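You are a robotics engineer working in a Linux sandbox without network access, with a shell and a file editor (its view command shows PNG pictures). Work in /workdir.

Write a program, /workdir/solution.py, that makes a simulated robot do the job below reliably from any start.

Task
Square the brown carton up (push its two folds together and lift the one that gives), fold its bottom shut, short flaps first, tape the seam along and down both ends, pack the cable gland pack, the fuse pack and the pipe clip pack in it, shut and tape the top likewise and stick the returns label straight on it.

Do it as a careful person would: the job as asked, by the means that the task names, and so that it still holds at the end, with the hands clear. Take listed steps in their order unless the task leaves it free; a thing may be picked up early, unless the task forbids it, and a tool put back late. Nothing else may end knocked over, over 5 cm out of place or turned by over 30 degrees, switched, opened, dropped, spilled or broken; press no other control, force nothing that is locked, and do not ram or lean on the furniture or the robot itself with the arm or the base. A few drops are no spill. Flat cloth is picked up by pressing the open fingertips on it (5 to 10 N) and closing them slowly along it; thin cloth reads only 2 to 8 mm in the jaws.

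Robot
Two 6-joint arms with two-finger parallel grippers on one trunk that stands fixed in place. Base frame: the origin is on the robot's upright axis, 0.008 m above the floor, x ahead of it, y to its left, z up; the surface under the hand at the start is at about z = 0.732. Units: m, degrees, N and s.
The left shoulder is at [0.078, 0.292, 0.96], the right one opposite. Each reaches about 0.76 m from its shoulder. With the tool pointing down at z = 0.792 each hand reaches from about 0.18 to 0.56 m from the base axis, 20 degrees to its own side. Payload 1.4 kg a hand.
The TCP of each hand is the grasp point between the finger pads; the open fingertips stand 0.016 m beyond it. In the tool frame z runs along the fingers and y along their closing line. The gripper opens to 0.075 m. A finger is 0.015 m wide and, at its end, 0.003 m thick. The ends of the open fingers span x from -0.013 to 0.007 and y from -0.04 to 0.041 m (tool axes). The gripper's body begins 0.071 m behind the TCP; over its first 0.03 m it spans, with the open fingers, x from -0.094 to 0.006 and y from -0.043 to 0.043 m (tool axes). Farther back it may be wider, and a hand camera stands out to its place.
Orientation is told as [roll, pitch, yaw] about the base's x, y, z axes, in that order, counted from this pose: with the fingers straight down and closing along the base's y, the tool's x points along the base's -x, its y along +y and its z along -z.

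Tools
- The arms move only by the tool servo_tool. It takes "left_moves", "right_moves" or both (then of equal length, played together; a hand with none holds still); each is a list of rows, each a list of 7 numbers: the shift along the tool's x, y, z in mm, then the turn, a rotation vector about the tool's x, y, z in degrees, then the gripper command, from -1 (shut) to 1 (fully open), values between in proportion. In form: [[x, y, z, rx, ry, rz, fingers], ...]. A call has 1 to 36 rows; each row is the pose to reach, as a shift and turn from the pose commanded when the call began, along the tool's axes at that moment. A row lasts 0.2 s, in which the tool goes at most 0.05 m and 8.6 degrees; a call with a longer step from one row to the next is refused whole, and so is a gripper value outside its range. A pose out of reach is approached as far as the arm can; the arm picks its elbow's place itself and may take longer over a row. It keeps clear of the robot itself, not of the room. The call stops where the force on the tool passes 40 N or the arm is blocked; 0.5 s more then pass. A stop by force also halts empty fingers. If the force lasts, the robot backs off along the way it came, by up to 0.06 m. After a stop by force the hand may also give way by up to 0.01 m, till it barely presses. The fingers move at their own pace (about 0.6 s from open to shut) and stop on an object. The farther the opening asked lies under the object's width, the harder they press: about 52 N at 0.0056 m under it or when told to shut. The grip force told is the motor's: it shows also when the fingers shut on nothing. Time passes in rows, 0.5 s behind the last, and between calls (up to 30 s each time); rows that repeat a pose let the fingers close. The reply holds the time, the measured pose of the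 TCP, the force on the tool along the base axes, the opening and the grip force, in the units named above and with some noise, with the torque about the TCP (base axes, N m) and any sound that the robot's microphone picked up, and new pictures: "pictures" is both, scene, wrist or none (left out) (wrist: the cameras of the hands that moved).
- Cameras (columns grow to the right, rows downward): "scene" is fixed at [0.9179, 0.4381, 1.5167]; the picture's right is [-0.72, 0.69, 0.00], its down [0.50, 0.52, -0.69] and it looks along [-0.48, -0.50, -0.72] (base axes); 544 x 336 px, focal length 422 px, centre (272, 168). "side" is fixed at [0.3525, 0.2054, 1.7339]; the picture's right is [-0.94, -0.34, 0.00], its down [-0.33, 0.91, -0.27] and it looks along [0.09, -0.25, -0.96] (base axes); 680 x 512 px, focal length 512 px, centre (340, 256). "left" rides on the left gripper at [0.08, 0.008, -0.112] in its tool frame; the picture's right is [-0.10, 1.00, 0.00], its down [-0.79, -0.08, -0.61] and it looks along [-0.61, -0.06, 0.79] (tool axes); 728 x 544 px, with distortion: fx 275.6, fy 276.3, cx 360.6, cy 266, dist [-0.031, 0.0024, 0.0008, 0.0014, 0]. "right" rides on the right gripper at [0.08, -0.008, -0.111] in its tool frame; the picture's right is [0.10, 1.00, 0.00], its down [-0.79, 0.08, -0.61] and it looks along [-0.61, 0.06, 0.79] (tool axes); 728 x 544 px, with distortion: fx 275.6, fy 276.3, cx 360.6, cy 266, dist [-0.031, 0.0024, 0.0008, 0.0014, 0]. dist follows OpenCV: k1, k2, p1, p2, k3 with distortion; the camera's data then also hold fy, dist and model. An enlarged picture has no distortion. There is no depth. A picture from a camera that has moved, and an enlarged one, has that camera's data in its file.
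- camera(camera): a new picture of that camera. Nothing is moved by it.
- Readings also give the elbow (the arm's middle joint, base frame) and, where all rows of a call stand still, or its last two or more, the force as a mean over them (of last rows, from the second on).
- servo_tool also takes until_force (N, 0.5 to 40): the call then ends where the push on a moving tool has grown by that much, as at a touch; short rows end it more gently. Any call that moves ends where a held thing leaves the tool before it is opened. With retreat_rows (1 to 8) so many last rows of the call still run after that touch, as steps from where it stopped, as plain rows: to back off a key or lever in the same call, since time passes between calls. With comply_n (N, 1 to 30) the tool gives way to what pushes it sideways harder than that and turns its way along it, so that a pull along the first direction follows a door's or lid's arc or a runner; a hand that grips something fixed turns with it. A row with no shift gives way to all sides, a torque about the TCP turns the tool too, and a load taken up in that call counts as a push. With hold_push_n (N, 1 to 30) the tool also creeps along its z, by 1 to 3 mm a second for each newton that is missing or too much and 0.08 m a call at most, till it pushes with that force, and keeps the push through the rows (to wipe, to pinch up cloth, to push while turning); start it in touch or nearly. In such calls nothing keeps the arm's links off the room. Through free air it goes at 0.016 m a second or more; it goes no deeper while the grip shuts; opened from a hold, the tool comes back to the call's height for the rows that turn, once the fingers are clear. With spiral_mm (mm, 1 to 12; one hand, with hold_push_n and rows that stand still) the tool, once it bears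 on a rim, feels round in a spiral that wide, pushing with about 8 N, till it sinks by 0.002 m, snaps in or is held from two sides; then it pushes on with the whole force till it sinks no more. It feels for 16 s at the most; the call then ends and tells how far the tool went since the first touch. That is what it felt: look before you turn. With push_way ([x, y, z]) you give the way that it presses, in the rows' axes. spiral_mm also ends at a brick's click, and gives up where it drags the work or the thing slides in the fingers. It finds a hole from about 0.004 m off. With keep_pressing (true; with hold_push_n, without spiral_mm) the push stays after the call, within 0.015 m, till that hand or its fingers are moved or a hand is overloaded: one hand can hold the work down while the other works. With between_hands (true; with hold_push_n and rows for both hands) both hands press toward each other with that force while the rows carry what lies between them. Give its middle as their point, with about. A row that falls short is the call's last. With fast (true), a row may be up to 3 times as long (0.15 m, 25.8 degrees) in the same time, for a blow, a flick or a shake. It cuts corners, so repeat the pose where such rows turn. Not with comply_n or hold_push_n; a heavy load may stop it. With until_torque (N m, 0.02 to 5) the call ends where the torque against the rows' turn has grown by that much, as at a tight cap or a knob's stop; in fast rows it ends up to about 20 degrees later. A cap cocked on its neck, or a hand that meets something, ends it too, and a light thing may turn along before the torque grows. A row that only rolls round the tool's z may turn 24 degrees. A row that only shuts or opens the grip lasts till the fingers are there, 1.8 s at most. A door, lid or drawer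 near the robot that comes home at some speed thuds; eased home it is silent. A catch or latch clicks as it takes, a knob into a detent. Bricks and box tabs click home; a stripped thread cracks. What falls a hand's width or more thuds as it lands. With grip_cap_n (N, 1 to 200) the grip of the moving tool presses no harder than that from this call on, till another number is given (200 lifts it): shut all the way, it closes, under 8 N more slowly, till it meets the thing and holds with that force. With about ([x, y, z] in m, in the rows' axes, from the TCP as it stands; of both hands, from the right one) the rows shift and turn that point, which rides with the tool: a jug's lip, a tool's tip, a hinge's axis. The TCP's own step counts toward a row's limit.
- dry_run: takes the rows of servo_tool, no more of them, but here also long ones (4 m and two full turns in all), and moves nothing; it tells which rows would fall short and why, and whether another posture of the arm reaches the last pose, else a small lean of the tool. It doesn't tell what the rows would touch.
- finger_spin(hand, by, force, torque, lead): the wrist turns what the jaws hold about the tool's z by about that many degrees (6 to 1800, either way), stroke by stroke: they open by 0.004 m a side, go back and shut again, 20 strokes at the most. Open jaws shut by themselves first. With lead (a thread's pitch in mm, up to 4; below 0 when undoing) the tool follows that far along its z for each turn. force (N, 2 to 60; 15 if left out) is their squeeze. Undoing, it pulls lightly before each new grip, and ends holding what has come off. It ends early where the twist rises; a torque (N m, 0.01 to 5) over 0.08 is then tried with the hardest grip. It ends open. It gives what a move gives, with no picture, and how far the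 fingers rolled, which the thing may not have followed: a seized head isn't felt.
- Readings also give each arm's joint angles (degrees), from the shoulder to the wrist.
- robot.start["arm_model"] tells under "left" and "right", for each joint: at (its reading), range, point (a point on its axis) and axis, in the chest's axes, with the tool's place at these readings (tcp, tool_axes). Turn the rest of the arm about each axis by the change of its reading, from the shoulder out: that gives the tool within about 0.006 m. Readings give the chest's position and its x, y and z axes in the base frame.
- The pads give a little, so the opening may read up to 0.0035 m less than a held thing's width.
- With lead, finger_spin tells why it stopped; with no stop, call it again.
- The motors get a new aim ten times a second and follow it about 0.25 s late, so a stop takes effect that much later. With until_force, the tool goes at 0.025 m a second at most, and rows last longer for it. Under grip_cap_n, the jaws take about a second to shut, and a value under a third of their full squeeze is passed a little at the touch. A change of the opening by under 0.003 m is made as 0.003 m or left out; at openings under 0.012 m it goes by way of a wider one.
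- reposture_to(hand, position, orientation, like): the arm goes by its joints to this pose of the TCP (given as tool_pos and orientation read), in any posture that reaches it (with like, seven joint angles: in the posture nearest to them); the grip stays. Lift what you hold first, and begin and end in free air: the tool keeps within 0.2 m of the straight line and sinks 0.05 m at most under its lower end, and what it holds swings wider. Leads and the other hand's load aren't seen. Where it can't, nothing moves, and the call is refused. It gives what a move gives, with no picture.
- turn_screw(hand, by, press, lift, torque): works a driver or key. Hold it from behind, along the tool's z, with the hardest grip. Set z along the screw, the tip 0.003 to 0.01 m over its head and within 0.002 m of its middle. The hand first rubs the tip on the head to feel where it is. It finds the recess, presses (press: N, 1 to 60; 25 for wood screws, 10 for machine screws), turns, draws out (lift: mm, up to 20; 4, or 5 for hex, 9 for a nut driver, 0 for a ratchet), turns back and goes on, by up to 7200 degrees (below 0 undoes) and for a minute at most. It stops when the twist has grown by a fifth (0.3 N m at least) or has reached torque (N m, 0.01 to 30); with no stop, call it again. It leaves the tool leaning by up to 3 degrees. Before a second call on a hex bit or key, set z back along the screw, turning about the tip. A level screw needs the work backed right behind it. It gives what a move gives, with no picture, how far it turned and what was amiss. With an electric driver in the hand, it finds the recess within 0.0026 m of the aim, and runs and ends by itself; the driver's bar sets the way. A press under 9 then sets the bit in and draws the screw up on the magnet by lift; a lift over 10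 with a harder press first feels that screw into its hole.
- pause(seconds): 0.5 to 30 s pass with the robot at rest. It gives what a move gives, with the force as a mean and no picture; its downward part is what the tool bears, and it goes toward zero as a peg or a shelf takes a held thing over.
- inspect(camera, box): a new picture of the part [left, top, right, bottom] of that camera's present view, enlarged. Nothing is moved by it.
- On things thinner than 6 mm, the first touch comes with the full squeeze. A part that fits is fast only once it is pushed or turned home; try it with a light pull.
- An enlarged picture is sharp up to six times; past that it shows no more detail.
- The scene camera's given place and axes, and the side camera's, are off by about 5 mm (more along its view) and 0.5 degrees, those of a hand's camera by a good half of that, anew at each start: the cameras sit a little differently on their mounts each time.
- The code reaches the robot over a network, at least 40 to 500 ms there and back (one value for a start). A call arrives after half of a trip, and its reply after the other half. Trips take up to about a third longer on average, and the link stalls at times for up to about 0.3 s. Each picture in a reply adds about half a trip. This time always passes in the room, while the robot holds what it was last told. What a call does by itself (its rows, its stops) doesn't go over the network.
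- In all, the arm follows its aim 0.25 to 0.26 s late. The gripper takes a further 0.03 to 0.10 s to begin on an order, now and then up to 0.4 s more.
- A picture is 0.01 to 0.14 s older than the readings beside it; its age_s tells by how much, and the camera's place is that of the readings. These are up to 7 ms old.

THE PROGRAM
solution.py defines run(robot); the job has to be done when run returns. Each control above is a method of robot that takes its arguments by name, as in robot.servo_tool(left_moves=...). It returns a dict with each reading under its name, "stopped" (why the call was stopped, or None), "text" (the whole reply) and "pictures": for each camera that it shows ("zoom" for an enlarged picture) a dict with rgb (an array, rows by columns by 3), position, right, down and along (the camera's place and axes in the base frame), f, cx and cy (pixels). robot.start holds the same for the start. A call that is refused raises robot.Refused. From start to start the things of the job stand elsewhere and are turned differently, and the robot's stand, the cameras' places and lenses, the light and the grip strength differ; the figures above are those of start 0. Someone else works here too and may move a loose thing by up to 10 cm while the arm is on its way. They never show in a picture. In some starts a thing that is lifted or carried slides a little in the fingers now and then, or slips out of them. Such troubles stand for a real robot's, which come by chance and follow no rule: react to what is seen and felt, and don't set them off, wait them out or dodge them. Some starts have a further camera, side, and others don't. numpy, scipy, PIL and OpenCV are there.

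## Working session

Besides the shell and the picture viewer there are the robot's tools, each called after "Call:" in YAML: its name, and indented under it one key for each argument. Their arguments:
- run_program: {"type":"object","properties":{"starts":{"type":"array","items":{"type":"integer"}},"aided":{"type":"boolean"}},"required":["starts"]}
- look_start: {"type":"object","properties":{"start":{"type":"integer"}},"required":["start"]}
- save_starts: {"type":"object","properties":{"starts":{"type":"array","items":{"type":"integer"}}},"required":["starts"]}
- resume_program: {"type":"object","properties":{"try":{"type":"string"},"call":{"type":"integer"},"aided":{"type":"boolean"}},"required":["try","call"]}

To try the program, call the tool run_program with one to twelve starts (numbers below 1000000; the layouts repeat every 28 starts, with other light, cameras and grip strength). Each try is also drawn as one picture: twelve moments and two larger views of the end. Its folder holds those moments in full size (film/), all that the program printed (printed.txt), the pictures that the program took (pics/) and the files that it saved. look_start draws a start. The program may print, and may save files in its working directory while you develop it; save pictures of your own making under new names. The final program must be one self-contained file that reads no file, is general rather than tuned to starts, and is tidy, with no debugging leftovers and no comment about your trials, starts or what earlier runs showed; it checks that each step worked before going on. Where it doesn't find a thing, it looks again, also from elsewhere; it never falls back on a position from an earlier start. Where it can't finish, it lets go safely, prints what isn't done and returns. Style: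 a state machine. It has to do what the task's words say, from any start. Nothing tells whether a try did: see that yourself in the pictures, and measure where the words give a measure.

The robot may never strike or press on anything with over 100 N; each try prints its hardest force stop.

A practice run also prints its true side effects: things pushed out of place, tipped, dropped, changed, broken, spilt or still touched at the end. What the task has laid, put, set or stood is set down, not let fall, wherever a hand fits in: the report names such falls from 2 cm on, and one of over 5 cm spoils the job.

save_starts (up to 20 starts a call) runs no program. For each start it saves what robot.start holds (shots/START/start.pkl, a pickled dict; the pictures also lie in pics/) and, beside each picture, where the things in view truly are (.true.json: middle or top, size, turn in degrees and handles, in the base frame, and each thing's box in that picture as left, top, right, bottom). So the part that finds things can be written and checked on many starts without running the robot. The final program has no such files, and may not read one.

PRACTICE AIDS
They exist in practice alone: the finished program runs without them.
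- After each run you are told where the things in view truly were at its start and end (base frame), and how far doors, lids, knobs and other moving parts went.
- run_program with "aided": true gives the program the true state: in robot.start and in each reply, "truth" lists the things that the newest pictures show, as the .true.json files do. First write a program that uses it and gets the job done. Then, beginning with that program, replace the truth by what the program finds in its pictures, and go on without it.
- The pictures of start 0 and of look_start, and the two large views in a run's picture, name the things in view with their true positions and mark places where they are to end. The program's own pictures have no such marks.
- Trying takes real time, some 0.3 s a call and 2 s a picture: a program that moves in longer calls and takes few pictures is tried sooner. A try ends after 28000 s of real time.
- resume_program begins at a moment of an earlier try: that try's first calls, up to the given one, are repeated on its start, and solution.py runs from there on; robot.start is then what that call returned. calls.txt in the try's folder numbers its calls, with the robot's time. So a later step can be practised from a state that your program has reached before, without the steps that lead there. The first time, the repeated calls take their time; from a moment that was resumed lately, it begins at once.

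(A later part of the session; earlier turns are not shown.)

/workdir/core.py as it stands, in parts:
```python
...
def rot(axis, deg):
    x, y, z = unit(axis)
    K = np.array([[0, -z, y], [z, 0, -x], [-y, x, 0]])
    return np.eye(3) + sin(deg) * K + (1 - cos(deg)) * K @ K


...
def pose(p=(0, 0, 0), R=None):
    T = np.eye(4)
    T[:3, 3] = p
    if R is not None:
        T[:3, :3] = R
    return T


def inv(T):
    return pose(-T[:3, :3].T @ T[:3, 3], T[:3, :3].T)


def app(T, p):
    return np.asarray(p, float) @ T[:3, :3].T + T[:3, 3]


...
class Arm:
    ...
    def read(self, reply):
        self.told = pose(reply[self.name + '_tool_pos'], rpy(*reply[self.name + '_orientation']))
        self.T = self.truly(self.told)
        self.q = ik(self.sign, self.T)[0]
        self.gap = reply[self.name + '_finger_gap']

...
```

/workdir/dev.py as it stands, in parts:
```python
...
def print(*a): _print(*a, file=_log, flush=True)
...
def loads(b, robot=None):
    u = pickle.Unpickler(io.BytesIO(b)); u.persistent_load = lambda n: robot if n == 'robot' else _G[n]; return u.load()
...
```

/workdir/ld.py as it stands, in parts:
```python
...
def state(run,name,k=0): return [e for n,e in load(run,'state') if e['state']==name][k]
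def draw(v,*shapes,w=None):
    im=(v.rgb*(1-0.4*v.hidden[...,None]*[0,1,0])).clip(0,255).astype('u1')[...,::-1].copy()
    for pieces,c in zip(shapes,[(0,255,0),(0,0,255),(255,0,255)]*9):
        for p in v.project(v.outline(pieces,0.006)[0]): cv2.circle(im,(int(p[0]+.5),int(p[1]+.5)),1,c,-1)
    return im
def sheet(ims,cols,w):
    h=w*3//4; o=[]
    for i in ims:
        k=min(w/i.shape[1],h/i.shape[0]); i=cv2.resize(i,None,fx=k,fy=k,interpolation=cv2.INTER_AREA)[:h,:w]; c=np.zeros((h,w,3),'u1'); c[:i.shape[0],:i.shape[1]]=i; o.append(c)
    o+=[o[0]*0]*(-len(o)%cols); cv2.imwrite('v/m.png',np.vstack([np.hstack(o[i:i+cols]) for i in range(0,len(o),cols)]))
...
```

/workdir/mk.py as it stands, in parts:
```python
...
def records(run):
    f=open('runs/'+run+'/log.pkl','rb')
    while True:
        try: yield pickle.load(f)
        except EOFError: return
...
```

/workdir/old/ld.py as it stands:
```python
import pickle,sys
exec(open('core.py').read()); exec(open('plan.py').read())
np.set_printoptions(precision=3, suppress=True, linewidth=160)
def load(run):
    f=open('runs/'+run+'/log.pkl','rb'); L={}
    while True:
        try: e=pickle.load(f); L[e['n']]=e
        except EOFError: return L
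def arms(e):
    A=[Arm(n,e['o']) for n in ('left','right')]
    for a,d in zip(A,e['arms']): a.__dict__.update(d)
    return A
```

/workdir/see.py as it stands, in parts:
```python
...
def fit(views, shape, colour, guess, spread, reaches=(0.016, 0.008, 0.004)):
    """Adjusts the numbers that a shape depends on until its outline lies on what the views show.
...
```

```bash
cd /workdir && cat step4.py job4.py dev.py; cat ld.py; cat lg sm
```

```text
# ---------------------------------------------------------------- turning the carton over and packing it

PIVOT, ON_ITS_SIDE = (0, 0.055, 0.014), pose((0, 0.03, 0.079), rot(Z, -12) @ rot(X, 90))
FLOOR = -0.045
Berth = namedtuple('Berth', 'across lean height')
BERTHS = {'cable gland pack': Berth(0.039, 20, 0), 'pipe clip pack': Berth(-0.032, -10, 0), 'fuse pack': Berth(0.004, 0, 0.039)}


def packing_holds(pack):
    return pack_holds(pack, (-50, -40, -30), pack.size[0] / 2 - 0.022)


def way_in(arm, B, pack, held):
    """Poses of the tool from above the open carton down to a pack's berth. The hand only just fits in: it goes
    down midway between the end walls, and leans to lay the pack to one side."""
    across, lean, height = BERTHS[pack.name]
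    facing, tilt = rot(Z, heading(-held[:, 0])), np.degrees(np.arccos(-held[2, 2]))
    corners = cuboid(pack.size, pack.middle)
    outline = np.vstack([corners, app(held, [(-0.096, 0, -0.05), (0.099, 0, -0.134)])])

    def tool(least_tilt, up):
        R = rot(X, lean) @ rot(Y, min(0, tilt - least_tilt)) @ facing
        along = outline @ R[0]
        return pose((0.002 - (along.max() + along.min()) / 2, across - min(up, 0.045) * sin(lean),
                     FLOOR + height + up - (corners @ R[2]).min()), R) @ held

    return B @ [tool(55, 0.19 - height), tool(48, 0.11 - height), tool(42, 0.045), tool(40, 0)]


def plan_packing(arm, room, pack, carton):
    holds, around = packing_holds(pack), room.around(*room.packs)
    ways = [way_in(arm, carton.B, pack, held) for held in holds.held]
    cost = Options(arm, ways, [around] * 4, pack.size[1], holds.cost + 6 * (holds.held[:, 2, 2] + cos(45)) ** 2).rating
    cost = rate_holds(arm, pack.T @ holds.taken, room.around(pack) + carton.blocks(), OPEN, cost)
    if cost.min() > 6:
        raise Setback('the %s lies awkwardly' % pack.name)
    return holds.taken[cost.argmin()], holds.held[cost.argmin()], None


class Packing(Taping):
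    """Turning the carton over and filling it."""

    def turn_over(self):
        """From here on the carton's frame points to its top."""
        self.carton = Carton(self.carton.B @ pose(R=rot(X, 180)), 180 - self.carton.corner, OPENED, SHUT)
        return self.turn

    def turn(self):
        """Lifted off its middle, the carton swings round by a quarter turn."""
        distance, angle = apart(self.carton.B, self.work @ ON_ITS_SIDE)
        if distance < 0.035 and angle < 12:
            return self.stand
        self.lift_by_walls(PIVOT, 0.185 if angle > 60 else 0.16, self.work @ ON_ITS_SIDE)
        return self.turn

    def take_pack(self):
        arm, room = self.left, self.room
        pack = next((pack for pack in room.packs if pack not in self.packed), None)
        if pack is None:
            return self.fold_short_flaps
        self.centre()
        try:
            plan_packing(arm, room, pack, self.carton)
        except Setback:
            self.put_aside(pack, app(self.carton.B, rim(0.3, 0.24, FLOOR)))
        self.fetch(arm, pack, lambda: plan_packing(arm, room, pack, self.carton))
        return self.stow_pack

    def stow_pack(self):
        body, arm, B = self.body, self.left, self.carton.B
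        pack = next(pack for pack in self.room.packs if pack.held is not None)
        self.rest(self.right, self.obstacles(), 10)
        body.travel(arm, way_in(arm, B, pack, pack.held)[0], self.obstacles())
        if self.feel(arm, pack) == np.inf:
            raise Setback('the %s has slipped from the hand' % pack.name)
        if self.moved():
            return self.stow_pack
        poses = list(way_in(arm, B, pack, pack.held))
        for k, T in enumerate(poses[:-1]):
            body.go(arm, T, speed=0.06)
            if np.linalg.norm(arm.error()) > 0.018:
                body.go(arm, poses[k::-1], speed=0.06)
                raise Setback('the hand does not go into the carton')
            body.settle(arm, tries=2)
        body.go(arm, [poses[-1], Way(poses[-1], -1.5 * Z)], speed=0.04)
        if arm.error()[2] > 0.02:
            body.go(arm, poses[::-1], speed=0.06)
            raise Setback('the %s does not go down into the carton' % pack.name)
        arm.carry()
        pack.T, pack.held = arm.T @ inv(pack.held), None
        body.go(arm, arm.goal)
        body.grip(arm, pack.size[1] + 0.007)
        body.go(arm, poses[-2::-1], speed=0.06)
        if not self.inside(pack):
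            raise Setback('the %s is not in the carton' % pack.name)
        return self.take_pack

    def inside(self, pack):
        """Looks into the carton from above, and counts a pack as packed if it shows there."""
        self.rest(self.left, self.obstacles(), -20)
        self.look_at(self.right, app(self.carton.B, 0.03 * X), (0.33, 0.38), 0.97)
        amount = self.eyes.view('right').read(pack.colour, app(self.carton.B, grid((-0.1, -0.07), (0.1, 0.07), 0.005, 0)))[0]
        if amount.sum() * 0.005 ** 2 > 0.15 * pack.size[0] * pack.size[1]:
            self.packed.append(pack)
        return pack in self.packed


# ================================================================ development harness (not part of the final program)
import pickle, io, time, traceback
np.set_printoptions(precision=3, suppress=True, linewidth=160)
_G = globals(); _print = print; _log = _pk = None
def print(*a): _print(*a, file=_log, flush=True)
def fmt(v, k=1): return ','.join(f'{x * k:.0f}' for x in v)
class D: n = 0; truth = {}; fresh = {}; job = None; o = None; pics = 0; t0 = time.time(); views = []
class Counted:
    def __init__(s, r): s.r = r; s.start = r.start; s.Refused = r.Refused
    def __getattr__(s, name):
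        def call(**kw):
            D.n += 1
            return getattr(s.r, name)(**kw)
        return call
class Pk(pickle.Pickler):
    def persistent_id(s, o):
        if isinstance(o, Counted): return 'robot'
        if isinstance(o, type) and _G.get(o.__name__) is o: return o.__name__
def dumps(o):
    f = io.BytesIO(); Pk(f).dump(o); return f.getvalue()
def loads(b, robot=None):
    u = pickle.Unpickler(io.BytesIO(b)); u.persistent_load = lambda n: robot if n == 'robot' else _G[n]; return u.load()
def _vget(v):
    d = dict(v.__dict__, colours={}); d['rgb'] = cv2.imencode('.jpg', (v.rgb / v.gains).clip(0, 255).round().astype('u1'), [1, 97, 7, 0x111111])[1]; d['hidden'] = cv2.imencode('.png', v.hidden)[1]; return d
def _vset(v, d):
    v.__dict__.update(d); v.rgb = cv2.imdecode(d['rgb'], 1).astype('f4') * v.gains; v.hidden = cv2.imdecode(d['hidden'], 0)
View.__getstate__, View.__setstate__ = _vget, _vset
def patch(cls):
    def deco(f):
        old = getattr(cls, f.__name__); setattr(cls, f.__name__, lambda s, *a, **k: f(old, s, *a, **k)); return _G.get(f.__name__)
    return deco
def record(kind, **k): pickle.dump((kind, D.n, dumps(dict(k, truth=D.truth, fresh=list(D.fresh)))), _pk); _pk.flush()
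def carton_text():
    c = D.fresh.get('brown carton')
    d = {''.join(w[0] for w in n.split()[2:]): t['now'] for n, t in D.fresh.items() if 'now' in t}
    w = d.get('lw', d.get('rw', 180 - d.get('bw', 999)))
    return 'wall %.0f ' % w + ' '.join(f'{k}={v:.0f}' for k, v in sorted(d.items()) if k[-1] == 'f' and abs(v) > 1.5) + (' @%s y%.0f t%.0f' % (fmt(np.add(c['centre'], D.fresh.get('brown carton back wall', c)['centre']), 500), c['yaw'], c['tilt']) if c else '')
def arm_text(a): return f"{a.name[0]} {fmt(app(a.T, a.contact), 1000)} e {fmt(a.error(), 1000)} F {fmt(a.push())} g {a.gap * 1000:.0f}"
def hooks():
    @patch(Body)
    def take(old, s, o):
        D.fresh = {t['name']: t for t in o.get('truth') or []}; D.truth.update(D.fresh); D.o = o
        if o.get('stopped'): print('!STOP', D.n, o['stopped'][:150])
        for k in o:
            if 'out of reach' in k: print('!SHORT', D.n, k[:5], str(o[k])[-90:])
        h = re.findall('heard: (.*)', o.get('text', ''))
        if h and h != ['rip']: print('!SOUND', D.n, h)
        return old(s, o) if 'left_tool_pos' in o else o
    @patch(Body)
    def play(old, s, rows, options):
        for arm in rows[0]:
            T = np.array([r[arm][0] for r in rows]); T = T[leeway(arm.sign, T).argmin()]
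            if leeway(arm.sign, T) < 0.01: print('!reach', D.n + 1, arm.name, ik(arm.sign, T)[0].round(0))
        r = old(s, rows, options)
        who = [f for f in traceback.extract_stack() if f.name not in ('play', '<lambda>', 'move', 'go')][-1]
        print(' ', D.n, who.name, ' | '.join(arm_text(a) for a in rows[0]), '#', carton_text(), 'rip' * ('rip' in s.heard))
        record('move', arms=s.arms); return r
    @patch(Eyes)
    def view(old, s, camera, box=None):
        v = old(s, camera, box); v.n = D.n; record('view', view=v, camera=camera, arms=s.body.arms); return v
    @patch(Carton)
    def find(old, s, views, loose):
        r = old(s, views, loose); print('~', D.n, 'carton', r, len(views), 'share %.2f' % D.share, fmt(s.B[:3, 3], 1000), 'y%.1f c%.0f' % (heading(s.B[:, 0]), s.corner), fmt(s.upper), '#', carton_text()); record('fit', views=[v.n for v in views], pieces=carton_pieces(s.B, s.upper, s.lower, s.corner)); return r
    @patch(Thing)
    def find(old, s, views, *a):
        r = old(s, views, *a)
        if s.T is not None: record('fit', views=[v.n for v in views], pieces=[app(s.T, p) for p in s.pieces])
        if len(views) < 9: t = D.truth.get(s.name.replace('tape', 'blue tape').replace('carton', 'brown carton')); print('~', D.n, s.name, r, len(views), 'share %.2f' % D.share, r and (fmt(s.T[:2, 3], 1000), round(heading(s.T[:, 0]))), t and (fmt(t['centre'], 1000), t['yaw']))
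        return r
    @patch(Thing)
    def find_hold(old, s, views, tool, held):
        r = old(s, views, tool, held); t = D.fresh.get(s.name.replace('tape', 'blue tape'))
        if r is not None: record('fit', views=[v.n for v in views], pieces=[app(tool @ inv(r), p) for p in s.pieces]); d = inv(held) @ r
        print('~', D.n, 'hold', r is not None and (fmt(d[:3, 3], 1000), fmt(rotvec(d[:3, :3])), fmt(app(tool @ inv(r), s.middle), 1000)), t and (fmt(t['centre'], 1000), t['tilt'])); return r
    def fit2(*a, fit=fit):
        r = fit(*a); D.share = r[1]; return r
    _G['fit'] = fit2
    @patch(Job)
    def enter(old, s, state):
        record('state', job=s, state=state.__name__); print('=', D.n, state.__name__, '%.0fs' % (time.time() - D.t0), carton_text())
        if state.__name__ in UNTIL and D.n > (RESUME or {'n': 0})['n']:
            UNTIL.remove(state.__name__)
            if state.__name__ not in UNTIL: return None
        try: return old(s, state)
        except Setback as e:
            print('!SETBACK', D.n, e, [f.name + ':%d' % f.lineno for f in traceback.extract_tb(e.__traceback__) if f.name not in ('enter', '<lambda>')]); raise
def upgrade(room):
    room.packs.sort(key=lambda p: -p.size[2])
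    things = lambda r: [r.flat, r.gun, r.label, r.leaflet] + r.packs
    for old, new in zip(things(room), things(Room())): old.__dict__ = {**new.__dict__, **{k: v for k, v in old.__dict__.items() if k in ('T', 'held')}}
    return room
def run(robot):
    global _log, _pk
    _log, _pk = open('log.txt', 'w'), open('log.pkl', 'wb'); hooks(); robot = Counted(robot)
    if RESUME:
        e = loads(RESUME['state'], robot); job, state, D.n, D.truth = e['job'], RESUME.get('as') or e['state'], RESUME['n'], e['truth']; upgrade(job.room); job.carton and job.carton.__dict__.setdefault('others', [])
    else: job, state = Job(robot), 'survey'
    job.body.__dict__.setdefault('trail', [dict.fromkeys(job.body.arms)]); D.job = job; job.body.take(robot.start)
    try: job.run(getattr(job, state))
    except Setback: pass
    except Exception: print('!CRASH', traceback.format_exc())
    print('= end', D.n, '%.0fs' % (time.time() - D.t0), carton_text())
import mk,sys,glob
exec(compile(mk.source()+open('dev.py').read(),'solution.py','exec')); print=_print
def load(run,kind): return [(n,loads(b)) for k,n,b in mk.records(run) if k==kind]
def state(run,name,k=0): return [e for n,e in load(run,'state') if e['state']==name][k]
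def draw(v,*shapes,w=None):
    im=(v.rgb*(1-0.4*v.hidden[...,None]*[0,1,0])).clip(0,255).astype('u1')[...,::-1].copy()
    for pieces,c in zip(shapes,[(0,255,0),(0,0,255),(255,0,255)]*9):
        for p in v.project(v.outline(pieces,0.006)[0]): cv2.circle(im,(int(p[0]+.5),int(p[1]+.5)),1,c,-1)
    return im
def sheet(ims,cols,w):
    h=w*3//4; o=[]
    for i in ims:
        k=min(w/i.shape[1],h/i.shape[0]); i=cv2.resize(i,None,fx=k,fy=k,interpolation=cv2.INTER_AREA)[:h,:w]; c=np.zeros((h,w,3),'u1'); c[:i.shape[0],:i.shape[1]]=i; o.append(c)
    o+=[o[0]*0]*(-len(o)%cols); cv2.imwrite('v/m.png',np.vstack([np.hstack(o[i:i+cols]) for i in range(0,len(o),cols)]))
def true_pose(name,T):
    t=T[{'carton':'brown carton','tape gun':'blue tape gun'}.get(name,name)]; R=rot(Z,t['yaw'])
    p=np.array(t['centre'])+R@{'carton':[.075,0,0],'tape gun':[.038,.003,0],'leaflet':[0,-.0965,0]}.get(name,[0,0,0]); p[2]=T['fuse pack']['foot_top_z'][0]
    return pose(p,R)
def exact(T):
    ref={'':(0,0),' left wall':(-.035,0),' back wall':(.15,0),' right wall':(.185,0)}
    for e,s in (('top',1),('bottom',-1)): ref.update({' front %s flap'%e:(0,s*.088),' back %s flap'%e:(.15,s*.088),' left %s flap'%e:(-.035,s*.0845),' right %s flap'%e:(.185,s*.0845)})
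    a=np.array([(*v,0) for k,v in ref.items() if 'brown carton'+k in T])-[.075,0,0]; b=np.array([T['brown carton'+k]['centre'] for k in ref if 'brown carton'+k in T])
    r=least_squares(lambda x:(app(place(x,0),a)-b)[:,:2].ravel(),[*b.mean(0)[:2],T['brown carton']['yaw']]); return np.r_[r.x,T['brown carton']['centre'][2]-.002]
def fits(run,*ns,w=400,cols=4):
    V={n:e['view'] for n,e in [(n,loads(b)) for k,n,b in mk.records(run) if k=='view' and any(m-5<=n<=m for m in ns)]}
    sheet([draw(V[k],e['pieces']) for n,e in load(run,'fit') if n in ns for k in e['views']],cols,w)
def arms_at(run,m): return [loads(b)['arms'] for k,n,b in mk.records(run) if k in('move','view') and n==m][0]
def pics(run,*ns): return [loads(b)['view'].rgb.clip(0,255).astype('u1')[...,::-1] for k,n,b in mk.records(run.replace('_','_start')) if k=='view' and n in ns]
#!/usr/bin/env python3
"""lg run from to [flags]: log lines between states or call numbers. flags: p position, e error, F force, g gap, l/r one arm, - only events"""
import sys,re,glob
run,a,b=sys.argv[1:4]; fl=(sys.argv[4:] or ['e'])[0]; on=False; last=set(); out=[]; n=0; pw=''
for l in open(glob.glob('runs/'+run.replace('_','_start') +'/log.txt')[0]):
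    w=l.split()
    if not w: continue
    if w[0].isdigit(): n=int(w[0])
    if w[0]=='=' and w[2]==a or a.isdigit() and n>=int(a): on=True
    if on and out and (w[0]=='=' and w[2]==b or b.isdigit() and n>int(b)): break
    if not on or w[1:2]==['travel']: continue
    l,_,t=l.strip().partition('#'); t=t.replace('wall ','w').replace('f=','').split(); new=[x for x in t if x not in last or x=='rip']; last=set(t) or last
    if w[0].isdigit():
        if '-' in fl: continue
        l=w[0]+(' '+w[1])*(w[1]!=pw); pw=w[1]
        for m in re.finditer(r'([lr]) (\S+) e (\S+) F (\S+) g (\S+)',' '.join(w)):
            if m[1] in fl or not set('lr')&set(fl): l+=' '+m[1]+' '.join(k*(k!='e')+v for k,v in zip('peFg',m.groups()[1:]) if k in fl)
    out.append(' '.join([l.strip()[:160]]+new).replace('-0,','0,'))
print(' | '.join(out))
#!/usr/bin/env python3
"""sm RUN[_start] [n]: states and the first n events of each start"""
import sys,glob,re
for f in sorted(glob.glob('runs/'+sys.argv[1].replace('_','_start')+'*/log.txt')):
    out=[]; st=''; k=0; N=int((sys.argv[2:] or [4])[0]); last=''
    for l in open(f):
        w=l.split()
        if l.startswith('= end'): out.append('END in %s %s'%(last,' '.join(w[2:4])))
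        elif l[0]=='=': st=last='%s@%s'%(w[2],w[1])
        elif l[0]=='!' and 'snap' not in l or re.match(r'\w*Error',l):
            k+=1
            if k<=N or 'Error' in l: out.append((st+' ' if st else '')+re.sub(r"; the commanded.*|stopped in |'|:\d{3,4}",'',l.strip())[:130]); st=''
    print(f.split('start')[1].split('/')[0]+': '+' | '.join(out),'(%d events)'%k)
```

```bash
cd /workdir && cat see.py room.py
```

```text
# ---------------------------------------------------------------- pictures

SHELF = np.array([(x, y, 0.87, 0.03) for x in (0.0, 0.04, 0.08) for y in np.linspace(-0.38, 0.38, 22)])
TABLE_COLOUR, CARD_COLOUR = np.array([63.0, 60, 55]), np.array([185.0, 150, 108])


def grid(low, high, step, z):
    x, y = np.meshgrid(*(np.arange(a, b + step / 2, step) for a, b in zip(low[:2], high[:2])))
    return np.stack([x, y, np.full(x.shape, z)], -1)


def ramp(value, low, high):
    return np.clip((value - low) / (high - low), 0, 1)


def sample(image, px, outside=0):
    px = np.asarray(px, np.float32)
    return cv2.remap(image, px[..., 0], px[..., 1], cv2.INTER_LINEAR, borderValue=outside)


class View:
    """A picture without distortion and colour cast, the pose of its camera, and which parts are hidden."""

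    def __init__(self, picture, gains=(1, 1, 1), tint=0):
        self.f = np.array([picture['f'], picture.get('fy', picture['f'])])
        self.centre = np.array([picture['cx'], picture['cy']]) - 0.5
        self.T = pose(picture['position'], aim(picture['along'], x=picture['right']))
        rgb = np.asarray(picture['rgb'], np.float32)
        if picture.get('dist') is not None:
            K = np.eye(3)
            K[:2] = np.column_stack([np.diag(self.f), self.centre])
            rgb = cv2.undistort(rgb + 1, K, np.array(picture['dist'], float)) - 1
        self.hidden = cv2.dilate(np.uint8(rgb.max(-1) < 0), np.ones((5, 5)))
        self.gains, self.tint = np.float32(gains), tint
        self.rgb = cv2.GaussianBlur(rgb.clip(0), (0, 0), 0.7) * self.gains
        self.colours = {}

    def balance(self, card=None):
        """Evens out brightness and colour cast, by the table or better by a patch of the carton. Returns
        the gains that do it and how brown the table looks then."""
        table = self.rgb[self.mask([cuboid((0.5, 1.0, 0), (0.55, 0, 0.74))]) > self.hidden]
        patch = self.rgb[self.mask([] if card is None else [card]) > self.hidden]
        if len(table) > 500:
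            table = table[table.sum(1).argsort()[len(table) // 6:len(table) // 2]].mean(0)
            gains = CARD_COLOUR / np.median(patch, 0) if len(patch) > 100 else np.sqrt(TABLE_COLOUR / table)
            gains = np.float32(gains * TABLE_COLOUR.sum() / (gains @ table))
            self.gains, self.tint = self.gains * gains, max(0, (gains * table) @ [1, 0, -1])
            self.rgb, self.colours = self.rgb * gains, {}
        return self.gains, self.tint

    def hide(self, balls):
        p = app(inv(self.T), balls[:, :3])
        sizes = self.f[0] * balls[:, 3] * np.linalg.norm(p, axis=1) ** 0.5 / p[:, 2].clip(0.01) ** 1.5
        for px, size, depth, radius in zip(self.project(balls[:, :3]), sizes, p[:, 2], balls[:, 3]):
            if depth > 1.5 * radius:
                cv2.circle(self.hidden, (int(px[0]), int(px[1])), int(size) + 1, 1, -1)

    def colour(self, name):
        """How much each pixel is of a colour, from 0 to 1. The white label of a pack counts with its colour."""
        if name not in self.colours:
            r, g, b = np.moveaxis(np.log(self.rgb + 6), -1, 0)
            warm, dull = r - g, g - b
            strong = ramp(np.ptp(self.rgb, axis=-1), 12, 24)
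            red = ramp(warm, 0.35, 0.6) * ramp(warm - dull, 0.1, 0.3)
            yellow = ramp(dull - 2 * warm.clip(0), 0.12, 0.3) * ramp(dull, 0.25, 0.4) * ramp(warm, -0.2, -0.1)
            like = {'red': lambda: strong * red,
                    'yellow': lambda: strong * yellow,
                    'green': lambda: strong * ramp(-warm, 0.15, 0.35) * ramp(dull, 0, 0.12),
                    'blue': lambda: strong * ramp(b - r, 0.3, 0.55) * ramp(-dull, 0.05, 0.15),
                    'brown': lambda: (ramp(self.rgb[..., 0] - self.rgb[..., 2] - self.tint, 6, 20) * (1 - red) * (1 - yellow)
                                      * ramp(r - b, 0.26, 0.4) * ramp(warm, 0.02, 0.1)),
                    'orange': lambda: strong * ramp(r - b, 0.2, 1.4),
                    'white': lambda: ramp(self.rgb.min(-1), 120, 180) * (1 - ramp(np.abs(r - b), 0.15, 0.3)),
                    'light': lambda: g / 6}[name]().astype(np.float32)
            if name in ('red', 'yellow', 'green'):
                patches = cv2.morphologyEx(np.uint8(like > 0.5), cv2.MORPH_CLOSE, np.ones((5, 5)))
                filled = np.zeros_like(like)
                for patch in cv2.findContours(patches, cv2.RETR_EXTERNAL, cv2.CHAIN_APPROX_SIMPLE)[0]:
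                    cv2.fillConvexPoly(filled, cv2.convexHull(patch), 1)
                like = np.maximum(like, filled * ramp(self.rgb.min(-1), 70, 100))
            self.colours[name] = like
        return self.colours[name]

    def read(self, colour, points):
        """How much of a colour shows at rows of points, and which of them are in sight."""
        px = self.project(points)
        seen = sample(self.hidden, px, 1) == 0
        return sample(self.colour(colour), px) * seen, seen

    def project(self, points):
        p = app(inv(self.T), points)
        return (p[..., :2] / np.maximum(p[..., 2:], 0.002) * self.f + self.centre).clip(-20000, 20000)

    def rays(self, px):
        """The directions, in the camera's axes, in which it sees pixels."""
        xy = (px - self.centre) / self.f
        return np.concatenate([xy, np.ones_like(xy[..., :1])], -1)

    def mask(self, pieces):
        """Where convex pieces lie in the picture."""
        mask = np.zeros(self.hidden.shape, np.uint8)
        for piece in pieces:
            cv2.fillConvexPoly(mask, cv2.convexHull(self.project(piece).round().astype(np.int32)), 1)
        return mask

    def outline(self, pieces, step):
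        """Points on the outline of convex pieces, their outward normals in the picture, and the corners
        they lie between."""
        corners = np.concatenate(pieces)
        px = self.project(corners)
        ahead = app(inv(self.T), corners)[:, 2] > 0.02
        first, found, hulls = 0, [], []
        for piece in pieces:
            hull = first + cv2.convexHull(px[first:first + len(piece)].astype(np.float32), returnPoints=False)[:, 0]
            first += len(piece)
            hulls.append(px[hull])
            for i, j in zip(hull, np.roll(hull, -1)):
                count = round(np.linalg.norm(corners[i] - corners[j]) / step - 0.2) * int(ahead[i] and ahead[j])
                found += [(i, j, (k + 0.5) / count) for k in range(count)]
        i, j, t = np.reshape(found, (-1, 3)).T
        i, j, t = i.astype(int), j.astype(int), t[:, None]

        def outward(a, b):
            return (b - a)[:, ::-1] * [1, -1] / (np.linalg.norm(b - a, axis=1, keepdims=True) + 1e-9)

        points, normals = corners[i] * (1 - t) + corners[j] * t, outward(px[i], px[j])
        beside = self.project(points) + np.multiply.outer([0.4, 3], normals)
        free = np.ones(len(points), bool)
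        for hull in hulls:
            sides = outward(hull, np.roll(hull, -1, 0))
            free &= ((beside @ sides.T - dot(hull, sides)).max(-1) > 0).all(0)
        return points[free], normals[free], np.column_stack([i, j])[free]

    def edges(self, pieces, colour, reach):
        """Looks across the outline for where the thing's colour ends. Returns the rays to these places,
        the corners they belong between, and how many places could be looked at."""
        points, normals, ends = self.outline(pieces, 0.006)
        if not len(points):
            return np.zeros((0, 3)), ends, 0
        px = self.project(points)
        half = int(reach * self.f[0] / np.linalg.norm(points.mean(0) - self.T[:3, 3])) + 6
        lines = px[:, None] + np.arange(-half, half + 1)[:, None] * normals[:, None]
        hidden = sample(self.hidden, lines, 1) > 0
        seen = ~hidden[:, half - 3:half + 4].any(1)
        drop = cv2.filter2D(sample(self.colour(colour), lines), -1, np.array([[1, 1, 1, 0, -1, -1, -1]]) / 3)
        drop[cv2.dilate(np.uint8(hidden), np.ones((1, 7))) > 0] = 0
        best = 4 + (drop - 0.2 * np.abs(np.linspace(-1, 1, 2 * half + 1)))[:, 4:-4].argmax(1)
        rows = np.arange(len(px))
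        near = best[:, None] + np.arange(-2, 3)
        change = np.abs(np.gradient(sample(self.rgb, lines), axis=1)).sum(-1)[rows[:, None], near] ** 4 + 1e-9
        offset = (change * near).sum(1) / change.sum(1) - half
        good = seen & (drop[rows, best] > 0.3)
        return self.rays(px + offset[:, None] * normals)[good], ends[good], seen.sum()


def misses(camera, corners, rays, ends):
    """How far rays from a camera pass by the edges between corners."""
    a, b = np.moveaxis(app(inv(camera), corners)[ends], 1, 0)
    normal = cross(a, b)
    return (dot(normal, rays) / np.linalg.norm(normal, axis=1) / np.linalg.norm(rays, axis=1)
            * np.linalg.norm(a + b, axis=1) / 2)


def fit(views, shape, colour, guess, spread, reaches=(0.016, 0.008, 0.004)):
    """Adjusts the numbers that a shape depends on until its outline lies on what the views show.
    Returns them with the share of the outline that agrees."""
    x = guess = np.array(guess, float)
    for reach in reaches:
        pieces = shape(x)
        found = [view.edges(pieces, colour, reach) for view in views]

        def off(x):
            corners = np.concatenate(shape(x))
            return np.concatenate([misses(view.T, corners, *seen[:2]) for view, seen in zip(views, found)])

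        x = least_squares(lambda x: np.r_[np.arcsinh(off(x) * 6 / reach), (x - guess) / spread], x,
                          x_scale=spread, max_nfev=8).x
    return x, (np.abs(off(x)) < 0.65 * reach).sum() / max(30, sum(seen[2] for seen in found))


def place(x, z):
    return pose((x[0], x[1], z), rot(Z, x[2]))


def search(views, pieces, colour, middle, radius, step, yaws):
    """Tries places round a middle. Returns how well the best of them suits the views, and its x, y and yaw."""
    spots = grid(middle - radius, middle + radius, step, middle[2]).reshape(-1, 1, 3)
    best = (-1, 0, 0, 0)
    for yaw in yaws:
        total, count = np.zeros(len(spots)), np.zeros(len(spots))
        placed = [app(pose(middle, rot(Z, yaw)), piece) for piece in pieces]
        for view in views:
            points, normals, _ = view.outline(placed, 1.2 * step)
            if len(points):
                across = 0.75 * step * normals @ view.T[:3, :2].T
                (inner, a), (outer, b) = (view.read(colour, points + d + spots - middle) for d in (-across, across))
                total += ((inner - outer) * (a & b)).sum(1)
                count += (a & b).sum(1)
        score = total / np.maximum(count, 0.6 * count.max() + 5)
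        best = max(best, (score.max(), *spots[score.argmax(), 0, :2], yaw))
    return best[0], np.array(best[1:])


def patches(views, colour, low, high, z, size, count=3):
    """The places at a height where most views show a patch of a colour and size."""
    spots = grid(np.subtract(low, size), np.add(high, size), 0.01, z)
    amount, seen = np.sum([view.read(colour, spots) for view in views], 0)
    share = amount / np.maximum(seen, 1 + len(views) / 6)
    share = cv2.GaussianBlur(share, (0, 0), 25 * size) - cv2.GaussianBlur(share, (0, 0), 70 * size)
    share[((spots[..., :2] < low) | (spots[..., :2] > high)).any(-1)] = -1
    found, top = [], share.max()
    while len(found) < count and share.max() > max(0.01, 0.5 * top):
        found.append(spots.reshape(-1, 3)[share.argmax()])
        share[np.linalg.norm(spots - found[-1], axis=-1) < 0.8 * size] = -1
    return found


class Eyes:
    """The cameras, with what is known about their colour cast and how they sit on their mounts."""

    def __init__(self, body):
        self.body = body
        pictures = body.robot.start['pictures']
        self.fixed = {name: dict(pictures[name], rgb=np.shape(pictures[name]['rgb']))
                      for name in ('scene', 'side') if name in pictures}
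        self.tones = {name: () for name in pictures}
        self.mounts = {name: pose() for name in pictures}

    def view(self, camera, box=None):
        if box is None:
            picture = self.body.take(self.body.robot.camera(camera=camera))['pictures'][camera]
        else:
            picture = self.body.take(self.body.robot.inspect(camera=camera, box=box))['pictures']['zoom']
        view = View(picture, *self.tones[camera])
        for arm in self.body.arms:
            if arm.name == camera:
                view.T = arm.T @ inv(arm.told) @ view.T
        view.T = view.T @ self.mounts[camera]
        for arm in self.body.arms:
            view.hide(arm.balls(arm.q))
        view.hide(SHELF)
        return view

    def close_up(self, camera, point, radius):
        """An enlarged view of a place from a fixed camera, or None if it lies outside its picture."""
        data = self.fixed[camera]
        way = np.subtract(point, data['position'])
        scale = data['f'] / (way @ data['along'])
        middle = np.array([data['cx'] + scale * (way @ data['right']), data['cy'] + scale * (way @ data['down'])])
        low, high = (np.clip(middle + s * scale * radius, 0, data['rgb'][1::-1]).astype(int) for s in (-1, 1))
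        return self.view(camera, [*low.tolist(), *high.tolist()]) if (high - low > scale * radius).all() else None

    def close_ups(self, point, radius):
        return [view for view in (self.close_up(camera, point, radius) for camera in self.fixed) if view]


# ---------------------------------------------------------------- the things on the table

def disc(radius, middle):
    return np.array([(radius * cos(a), radius * sin(a), 0) for a in range(0, 360, 18)]) + middle


class Thing:
    """Something that stands on the table: the pieces of it that show a colour, the box that encloses it,
    and the stretch of table and the turns in which it is looked for."""

    def __init__(self, name, colour, pieces, size, middle, region, yaws, load=None):
        self.name, self.colour, self.pieces, self.region, self.yaws = name, colour, pieces, region, yaws
        self.size, self.middle, self.load = np.array(size), np.array([*middle, size[2] / 2]), load
        self.T = self.held = None

    def burden(self, arm, held):
        """Tells an arm that it holds the thing, with the tool at this pose in the thing's frame."""
        H, load = inv(held), self.load
        arm.carry(load.weight, app(H, load.middle), app(H, load.contact), np.column_stack([app(H, load.balls[:, :3]), load.balls[:, 3]]))
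        return arm

    def find_hold(self, views, tool, held):
        """Between the jaws the thing can have slid and swung. Returns the tool's pose in its frame, or None.
        A swing of a few degrees is more likely an error of the fit, and so is any change while the hand hides its main piece."""
        def hold(x):
            return held @ pose(x[:3], rot(Y, x[3]) @ rot(Z, x[4]))

        if app(inv(held), self.pieces[0].mean(0))[0] < -0.05:
            return held
        x, share = max((fit(views, lambda x: [app(tool @ inv(hold(x)), piece) for piece in self.pieces], self.colour,
                            (along, 0, out, swing, 0), (0.02, 0.004, 0.02, 10, 3), (0.016, 0.008, 0.004, 0.002))
                        for along, out, swing in ((0, 0, 0), (0.02, 0, 0), (-0.02, 0, 0), (0, -0.02, 0), (0, 0, 15), (0, 0, -15))),
                       key=lambda found: found[1])
        return hold(x * [1, 0, 1, ramp(abs(x[3]), 4, 8), 0]) if share > 0.5 else None

    def block(self, T=None):
        return Block(self.T if T is None else T, self.size, self.middle)

    def refine(self, views, z, guess, reaches=(0.016, 0.008, 0.004)):
        x, share = fit(views, lambda x: [app(place(x, z), piece) for piece in self.pieces], self.colour, guess,
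                       (0.02, 0.02, 10), reaches)
        return share, place(x, z)

    def candidates(self, views, z, region):
        corners = np.concatenate(self.pieces)
        extent = np.sqrt(np.ptp(corners[:, 0]) * np.ptp(corners[:, 1]))
        step = 0.02 if extent > 0.2 else 0.008
        spots = patches(views, self.colour, *region, z + min(0.08, 0.9 * corners[:, 2].max()), extent)
        radius = 5 * step + np.linalg.norm(self.middle[:2]) * 1.5
        return sorted((search(views, self.pieces, self.colour, np.array([*spot[:2], z]), radius, step, self.yaws)
                       for spot in spots), key=lambda found: -found[0])

    def find(self, views, z, enough=0.55):
        """Looks for the thing where it was last, then anywhere. Returns whether it was found."""
        tries = []
        if self.T is not None:
            tries.append(self.refine(views, z, [*self.T[:2, 3], heading(self.T[:, 0])]))
        if not tries or tries[0][0] < 0.8:
            tries += [self.refine(views, z, x) for _, x in self.candidates(views, z, self.region)[:1]]
        share, T = max(tries, key=lambda found: found[0], default=(0, None))
        if share > enough:
            self.T = T
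        return share > enough


LEFT_PART, MIDDLE_PART = ((0.1, -0.25), (0.9, 0.65)), ((0.25, -0.45), (0.7, 0.2))
RIGHT_PART, BACK_PART = ((0.1, -0.85), (0.85, -0.2)), ((0.45, -0.5), (1.0, 0.45))
FLAT = pose((0, 0, 0.0066), rot(X, 90))
LABEL_HEIGHT = 0.0755
HUB, HANDLE = disc(0.0365, (-0.001, 0.009, 0.054)), cuboid((0.126, 0.02, 0.029), (-0.125, -0.02, 0.03))
SLANT = pose(R=rot(X, -29.5))
ROLLER = np.array([0.105, -0.0555, 0.029])

# What matters in carrying a thing: its weight and middle, its working point, balls that enclose it, its width
# between the jaws, and how wide they open and how hard they grip for it.
Load = namedtuple('Load', 'weight middle contact balls width gap force')
GUN = Load(4.3, [0, -0.01, 0.029], ROLLER,
           np.array([(0.03 * cos(a), 0.009 + 0.03 * sin(a), 0.029, 0.031) for a in range(0, 360, 60)]
                    + [(0.07, -0.04, 0.029, 0.028), (0.092, -0.05, 0.015, 0.016), (0.092, -0.05, 0.043, 0.016)]
                    + [(x, -0.02, 0.029, 0.018) for x in (-0.08, -0.11, -0.14, -0.17)]), 0.022, 0.05, 200)


def pack_load(size):
    radius = size[2] / 2
    balls = [(x, y, radius, radius) for x in np.linspace(-1, 1, 4) * (size[0] / 2 - 0.7 * radius)
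             for y in np.array([-1, 1]) * (size[1] / 2 - 0.7 * radius)]
    return Load(1.0, radius * Z, radius * Z, np.array(balls), size[1], OPEN, 25)


class Room:
    """The table and what stands on it."""

    def __init__(self):
        self.z, self.edge = 0.74, None
        self.flat = Thing('carton', 'brown', carton_pieces(FLAT, corner=2), (0.37, 0.25, 0.013), (0, 0),
                          MIDDLE_PART, range(-170, 1, 10))
        self.gun = Thing('tape gun', 'blue', [HUB, HANDLE], (0.307, 0.125, 0.058), (-0.038, -0.003),
                         RIGHT_PART, range(-64, 65, 8), GUN)
        self.label = Thing('returns label', 'white', [cuboid((0.076, 0.114, 0.0002), (0, 0, LABEL_HEIGHT))],
                           (0.12, 0.118, 0.075), (0, 0.026), LEFT_PART, range(-180, 0, 10))
        self.leaflet = Thing('leaflet', 'white', [app(SLANT, cuboid((0.42, 0.002, 0.303), (0, 0, 0.1515)))],
                             (0.42, 0.193, 0.265), (0, 0.0965), BACK_PART, range(-140, -39, 5))
        self.packs = [Thing(name, colour, [cuboid(size, (0, 0, size[2] / 2))], size, (0, 0), LEFT_PART, range(0, 180, 12), pack_load(size))
                      for name, colour, size in (('cable gland pack', 'yellow', (0.1, 0.054, 0.04)),
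                                                 ('pipe clip pack', 'red', (0.095, 0.05, 0.038)),
                                                 ('fuse pack', 'green', (0.078, 0.054, 0.02)))]

    def around(self, *without):
        """What the arms have to keep clear of, apart from the carton."""
        blocks = [Block(pose((0.5, 0, self.z - 0.1)), (2, 3, 0.2)),
                  Block(self.leaflet.T @ SLANT, (0.42, 0.1, 0.31), (0, 0.05, 0.155))]
        if self.label not in without:
            blocks.append(Block(self.label.T, (0.076, 0.114, 0.002), (0, 0, LABEL_HEIGHT)))
        loose = [thing for thing in [self.gun] + self.packs if thing not in without and thing.T is not None and thing.held is None]
        return blocks + [thing.block() for thing in [self.label] + loose]

    def find_edge(self, views):
        """Finds the table's front edge, as a frame whose x points onto the table."""
        spots = grid((0, -0.7), (0.8, 0.6), 0.005, self.z)
        light, seen = np.moveaxis([view.read('light', spots) for view in views], 1, 0)
        light = np.ma.median(np.ma.masked_array(light, seen == 0), 0).filled(np.nan).astype(np.float32)
        light[self.flat.block().distance(spots) < 0.01] = np.nan
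        lines, middle = grid((-0.3, -0.4), (-0.11, 0.55), 0.005, 0), self.flat.T[:3, 3]
        best = (0, -0.15, 0)
        for turn in range(-45, 46):
            outer, inner = (sample(light, (app(pose(middle, rot(Z, turn)), lines + d * X) - spots[0, 0]) / 0.005, np.nan)
                            for d in (-0.01, 0.01))
            score = np.nansum(np.clip(outer - inner, -0.04, 0.04), 0)
            best = max(best, (score.max(), lines[0, score.argmax(), 0], turn))
        self.edge = pose(middle, rot(Z, best[2])) @ pose(best[1] * X)

    def inset(self, points):
        """How far points are from the table's front edge."""
        return app(inv(self.edge), points)[..., 0]


class Carton:
    """The opened carton: its frame, the angle at its corners and the angles of its upper and lower flaps. From
    being lifted until it is seen again, there are other poses in which it may have come to rest."""

    def __init__(self, B, corner=90.0, upper=OPENED, lower=OPENED):
        self.B, self.corner, self.upper, self.lower, self.others = B, corner, upper, lower, []

    def pieces(self):
        return carton_pieces(self.B, self.upper, self.lower, self.corner)

    def ends(self):
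        """How far down and up it extends in its own frame."""
        return [sign * (0.0525 + 0.074 * max(0, cos(min(angles)))) for sign, angles in ((-1, self.lower), (1, self.upper))]

    def at(self, B):
        return Carton(B, self.corner, self.upper, self.lower)

    def blocks(self):
        """One block round the carton and its flaps."""
        foot, top = self.ends()
        return [Block(self.B, (0.228 + WIDTH * abs(cos(self.corner)), 0.008 + WIDTH * sin(self.corner), top - foot), (top + foot) / 2 * Z)]

    def find(self, views, loose):
        """Fits the carton to the views, near where it was or else up to a hand's width from there. Returns the
        share of its outline that agrees, or 0 if that is too small."""
        loose = list(loose)

        def state(x):
            upper = np.array(self.upper, float)
            upper[loose] = x[4:]
            return pose((*x[:2], self.B[2, 3]), rot(Z, x[2]) @ self.B[:3, :3]), upper, self.lower, x[3]

        def refined(x):
            return fit(views, lambda x: carton_pieces(*state(x)), 'brown', [*x, self.corner, *np.array(self.upper)[loose]],
                       [0.02, 0.02, 10, 6] + [12] * len(loose), (0.024, 0.012, 0.006, 0.004))

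        x, share = refined([*self.B[:2, 3], 0])
        if share < 0.75:
            pieces = [piece - self.B[:3, 3] for piece in self.pieces()]
            other = refined(search(views, pieces, 'brown', self.B[:3, 3], 0.12, 0.015, range(-35, 36, 7))[1])
            x, share = max((x, share), other, key=lambda found: found[1])
        if share > 0.55:
            self.B, self.upper, _, self.corner = state(x)
        return share * (share > 0.55)


# ---------------------------------------------------------------- calibration

def nudge(x):
    return pose(x[:3], Rotation.from_rotvec(x[3:], degrees=True).as_matrix())


Shot = namedtuple('Shot', 'camera tool view')


def calibrate(shots, pieces, guess):
    """Finds the errors of the arms and of the camera mounts under which all shots show the flat carton in
    one place. Returns them with that place (x, y, yaw, z), and corrects the shots' views."""
    signs, cameras = {'left': 1, 'right': -1}, sorted({shot.camera for shot in shots})
    spread = np.array([1, 1, 1, 2, 2, 2, 0.004, 0.004, 0.004] * 2 + [0.003, 0.003, 0.004, 0.4, 0.4, 0.4] * len(cameras)
                      + [0.05, 0.05, 10, 0.01])
    x = start = np.r_[np.zeros(len(spread) - 4), guess]
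    seats = np.array([inv(shot.tool) @ shot.view.T for shot in shots])
    taken = {name: [shot.camera == name for shot in shots] for name in signs}
    joints = {name: ik(signs[name], np.array([shot.tool for shot in shots])[taken[name]])[0] for name in signs}

    def unpack(x):
        errors = {name: (v[:6], v[6:]) for name, v in zip(signs, x[:18].reshape(2, 9))}
        mounts = {camera: nudge(v) for camera, v in zip(cameras, x[18:-4].reshape(-1, 6))}
        tools = np.tile(pose(), (len(shots), 1, 1))
        for name, (offset, shift) in errors.items():
            tools[taken[name]] = pose(shift) @ fk(signs[name], joints[name] + offset)[0]
        poses = tools @ seats @ [mounts[shot.camera] for shot in shots]
        return errors, mounts, poses, app(place(x[-4:], x[-1]), pieces)

    def match(view, placed, reaches):
        def shape(v):
            return app(view.T @ nudge(v) @ inv(view.T), placed)

        v, share = fit([view], shape, 'brown', np.zeros(6), [0.02] * 3 + [6] * 3, reaches)
        rays, ends, _ = view.edges(shape(v), 'brown', 0.004)
        good = (np.abs(misses(view.T, np.concatenate(shape(v)), rays, ends)) < 0.002) & (share > 0.6)
        return rays[good], ends[good]

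    def off(x):
        poses, placed = unpack(x)[2:]
        return np.concatenate([misses(T, np.concatenate(placed), *seen) for T, seen in zip(poses, found)])

    for reaches in ((0.04, 0.02, 0.008, 0.004), (0.01, 0.004)):
        found = [match(shot.view, unpack(x)[3], reaches) for shot in shots]
        x = least_squares(lambda x: np.r_[np.arcsinh(off(x) / 0.005), (x - start) / spread], x, x_scale=spread, max_nfev=15).x
        for shot, T in zip(shots, unpack(x)[2]):
            shot.view.T = T
    if np.mean([len(rays) > 0 for rays, _ in found]) < 0.75 or np.percentile(np.abs(off(x)), 90) > 0.004:
        raise Setback('the pictures do not agree on where the carton lies')
    return *unpack(x)[:2], x[-4:]
```

```bash
cd /workdir && ./lg 103_64 455 505 eg | cut -c1-3000
```

```text
457 release l0,1,1 g53 w88 bb90 fb90 lb90 @448,-87,792 y-46 t90 | 458 grip l0,1,1 g75 | 459 release l-1,0,1 g75 | ~ 462 cable gland pack True 3 share 0.71 ('264,203', 94) ('272,205,759', -86.0) | ~ 466 cable gland pack True 3 share 0.76 ('263,202', 94) ('272,205,759', -86.0) | 467 fetch l-1,0,0 g75 | 468 l-2,2,-0 g75 bb90 | 469 settle l-1,1,-0 g75 | 470 grip l-1,1,-0 g53 | 471 fetch l1,0,1 g53 | ~ 474 hold ('0,0,-7', '0,0,0', '264,199,773') ('273,205,778', 0) | = 474 stow_pack 482s wall 88 bbf=90 fbf=90 lbf=90 @448,-87,792 y-46 t90 | ~ 479 hold False ('489,-108,981', 32) | !SETBACK 479 the cable gland pack has slipped from the hand ['stow_pack:2170'] | stow_pack: the cable gland pack has slipped from the hand | 480 recover l-4,4,-8 g53 r-4,-2,-0 g0 rb90 | 481 retrace l-4,4,-8 g53 r-4,-2,-0 g0 | = 485 take_pack 499s wall 88 bbf=90 rbf=90 @448,-87,792 y-46 t90 | ~ 489 carton 0.6965699208443272 4 share 0.70 442,-88,793 y-46.0 c92 0,0,0,0 | !SOUND 490 ['thud'] | ~ 493 cable gland pack True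 3 share 0.68 ('265,303', 163) ('275,305,759', -18.0) | !SETBACK 493 the left arm has no room ['take_pack:2161', 'fetch:1692', 'plan_packing:1503', 'rate_holds:1291', '__init__:517'] | take_pack: the left arm has no room | 494 recover l0,-1,-1 g75 r-3,-1,-0 g0 fb90 lb90 | 495 retrace l0,-1,-1 g75 r-3,-1,-0 g0 | = 499 take_pack 511s wall 88 bbf=90 @448,-87,792 y-46 t90 | ~ 503 carton 0.6804260985352862 4 share 0.68 442,-88,793 y-46.0 c92 0,0,0,0 bb90 rb90 | ~ 507 cable gland pack True 3 share 0.80 ('264,304', 162) ('275,305,759', -18.0)
```

```bash
cd /workdir && cat > t.py <<'E'
exec(open('ld.py').read())
run='103_start64'
V=[(n,loads(b)) for k,n,b in mk.records(run) if k=='view' and 477<=n<=479]
job=state(run,'stow_pack')['job']; p=job.room.packs[0]
arm=V[-1][1]['arms'][0]
T=arm.T@inv(p.held)
sheet([draw(e['view'],[app(T,x) for x in p.pieces]) for n,e in V],3,500)
for n,e in V:
    v=e['view']
    def hold(x): return p.held @ pose(x[:3], rot(Y, x[3]) @ rot(Z, x[4]))
    print(e['camera'],fit([v], lambda x: [app(arm.T @ inv(hold(x)), piece) for piece in p.pieces], p.colour,(0,0,0,0,0), (0.02, 0.004, 0.02, 10, 3), (0.016, 0.008, 0.004, 0.002)))
E
python3 t.py
```

```text
scene (array([-0.032, -0.007,  0.001,  1.119, -0.167]), np.float64(0.5853658536585366))
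side (array([-0.007,  0.005,  0.003,  0.335,  0.344]), np.float64(0.37209302325581395))
left (array([ 0.001, -0.001,  0.001, -0.908,  0.027]), np.float64(0.8222222222222222))
```

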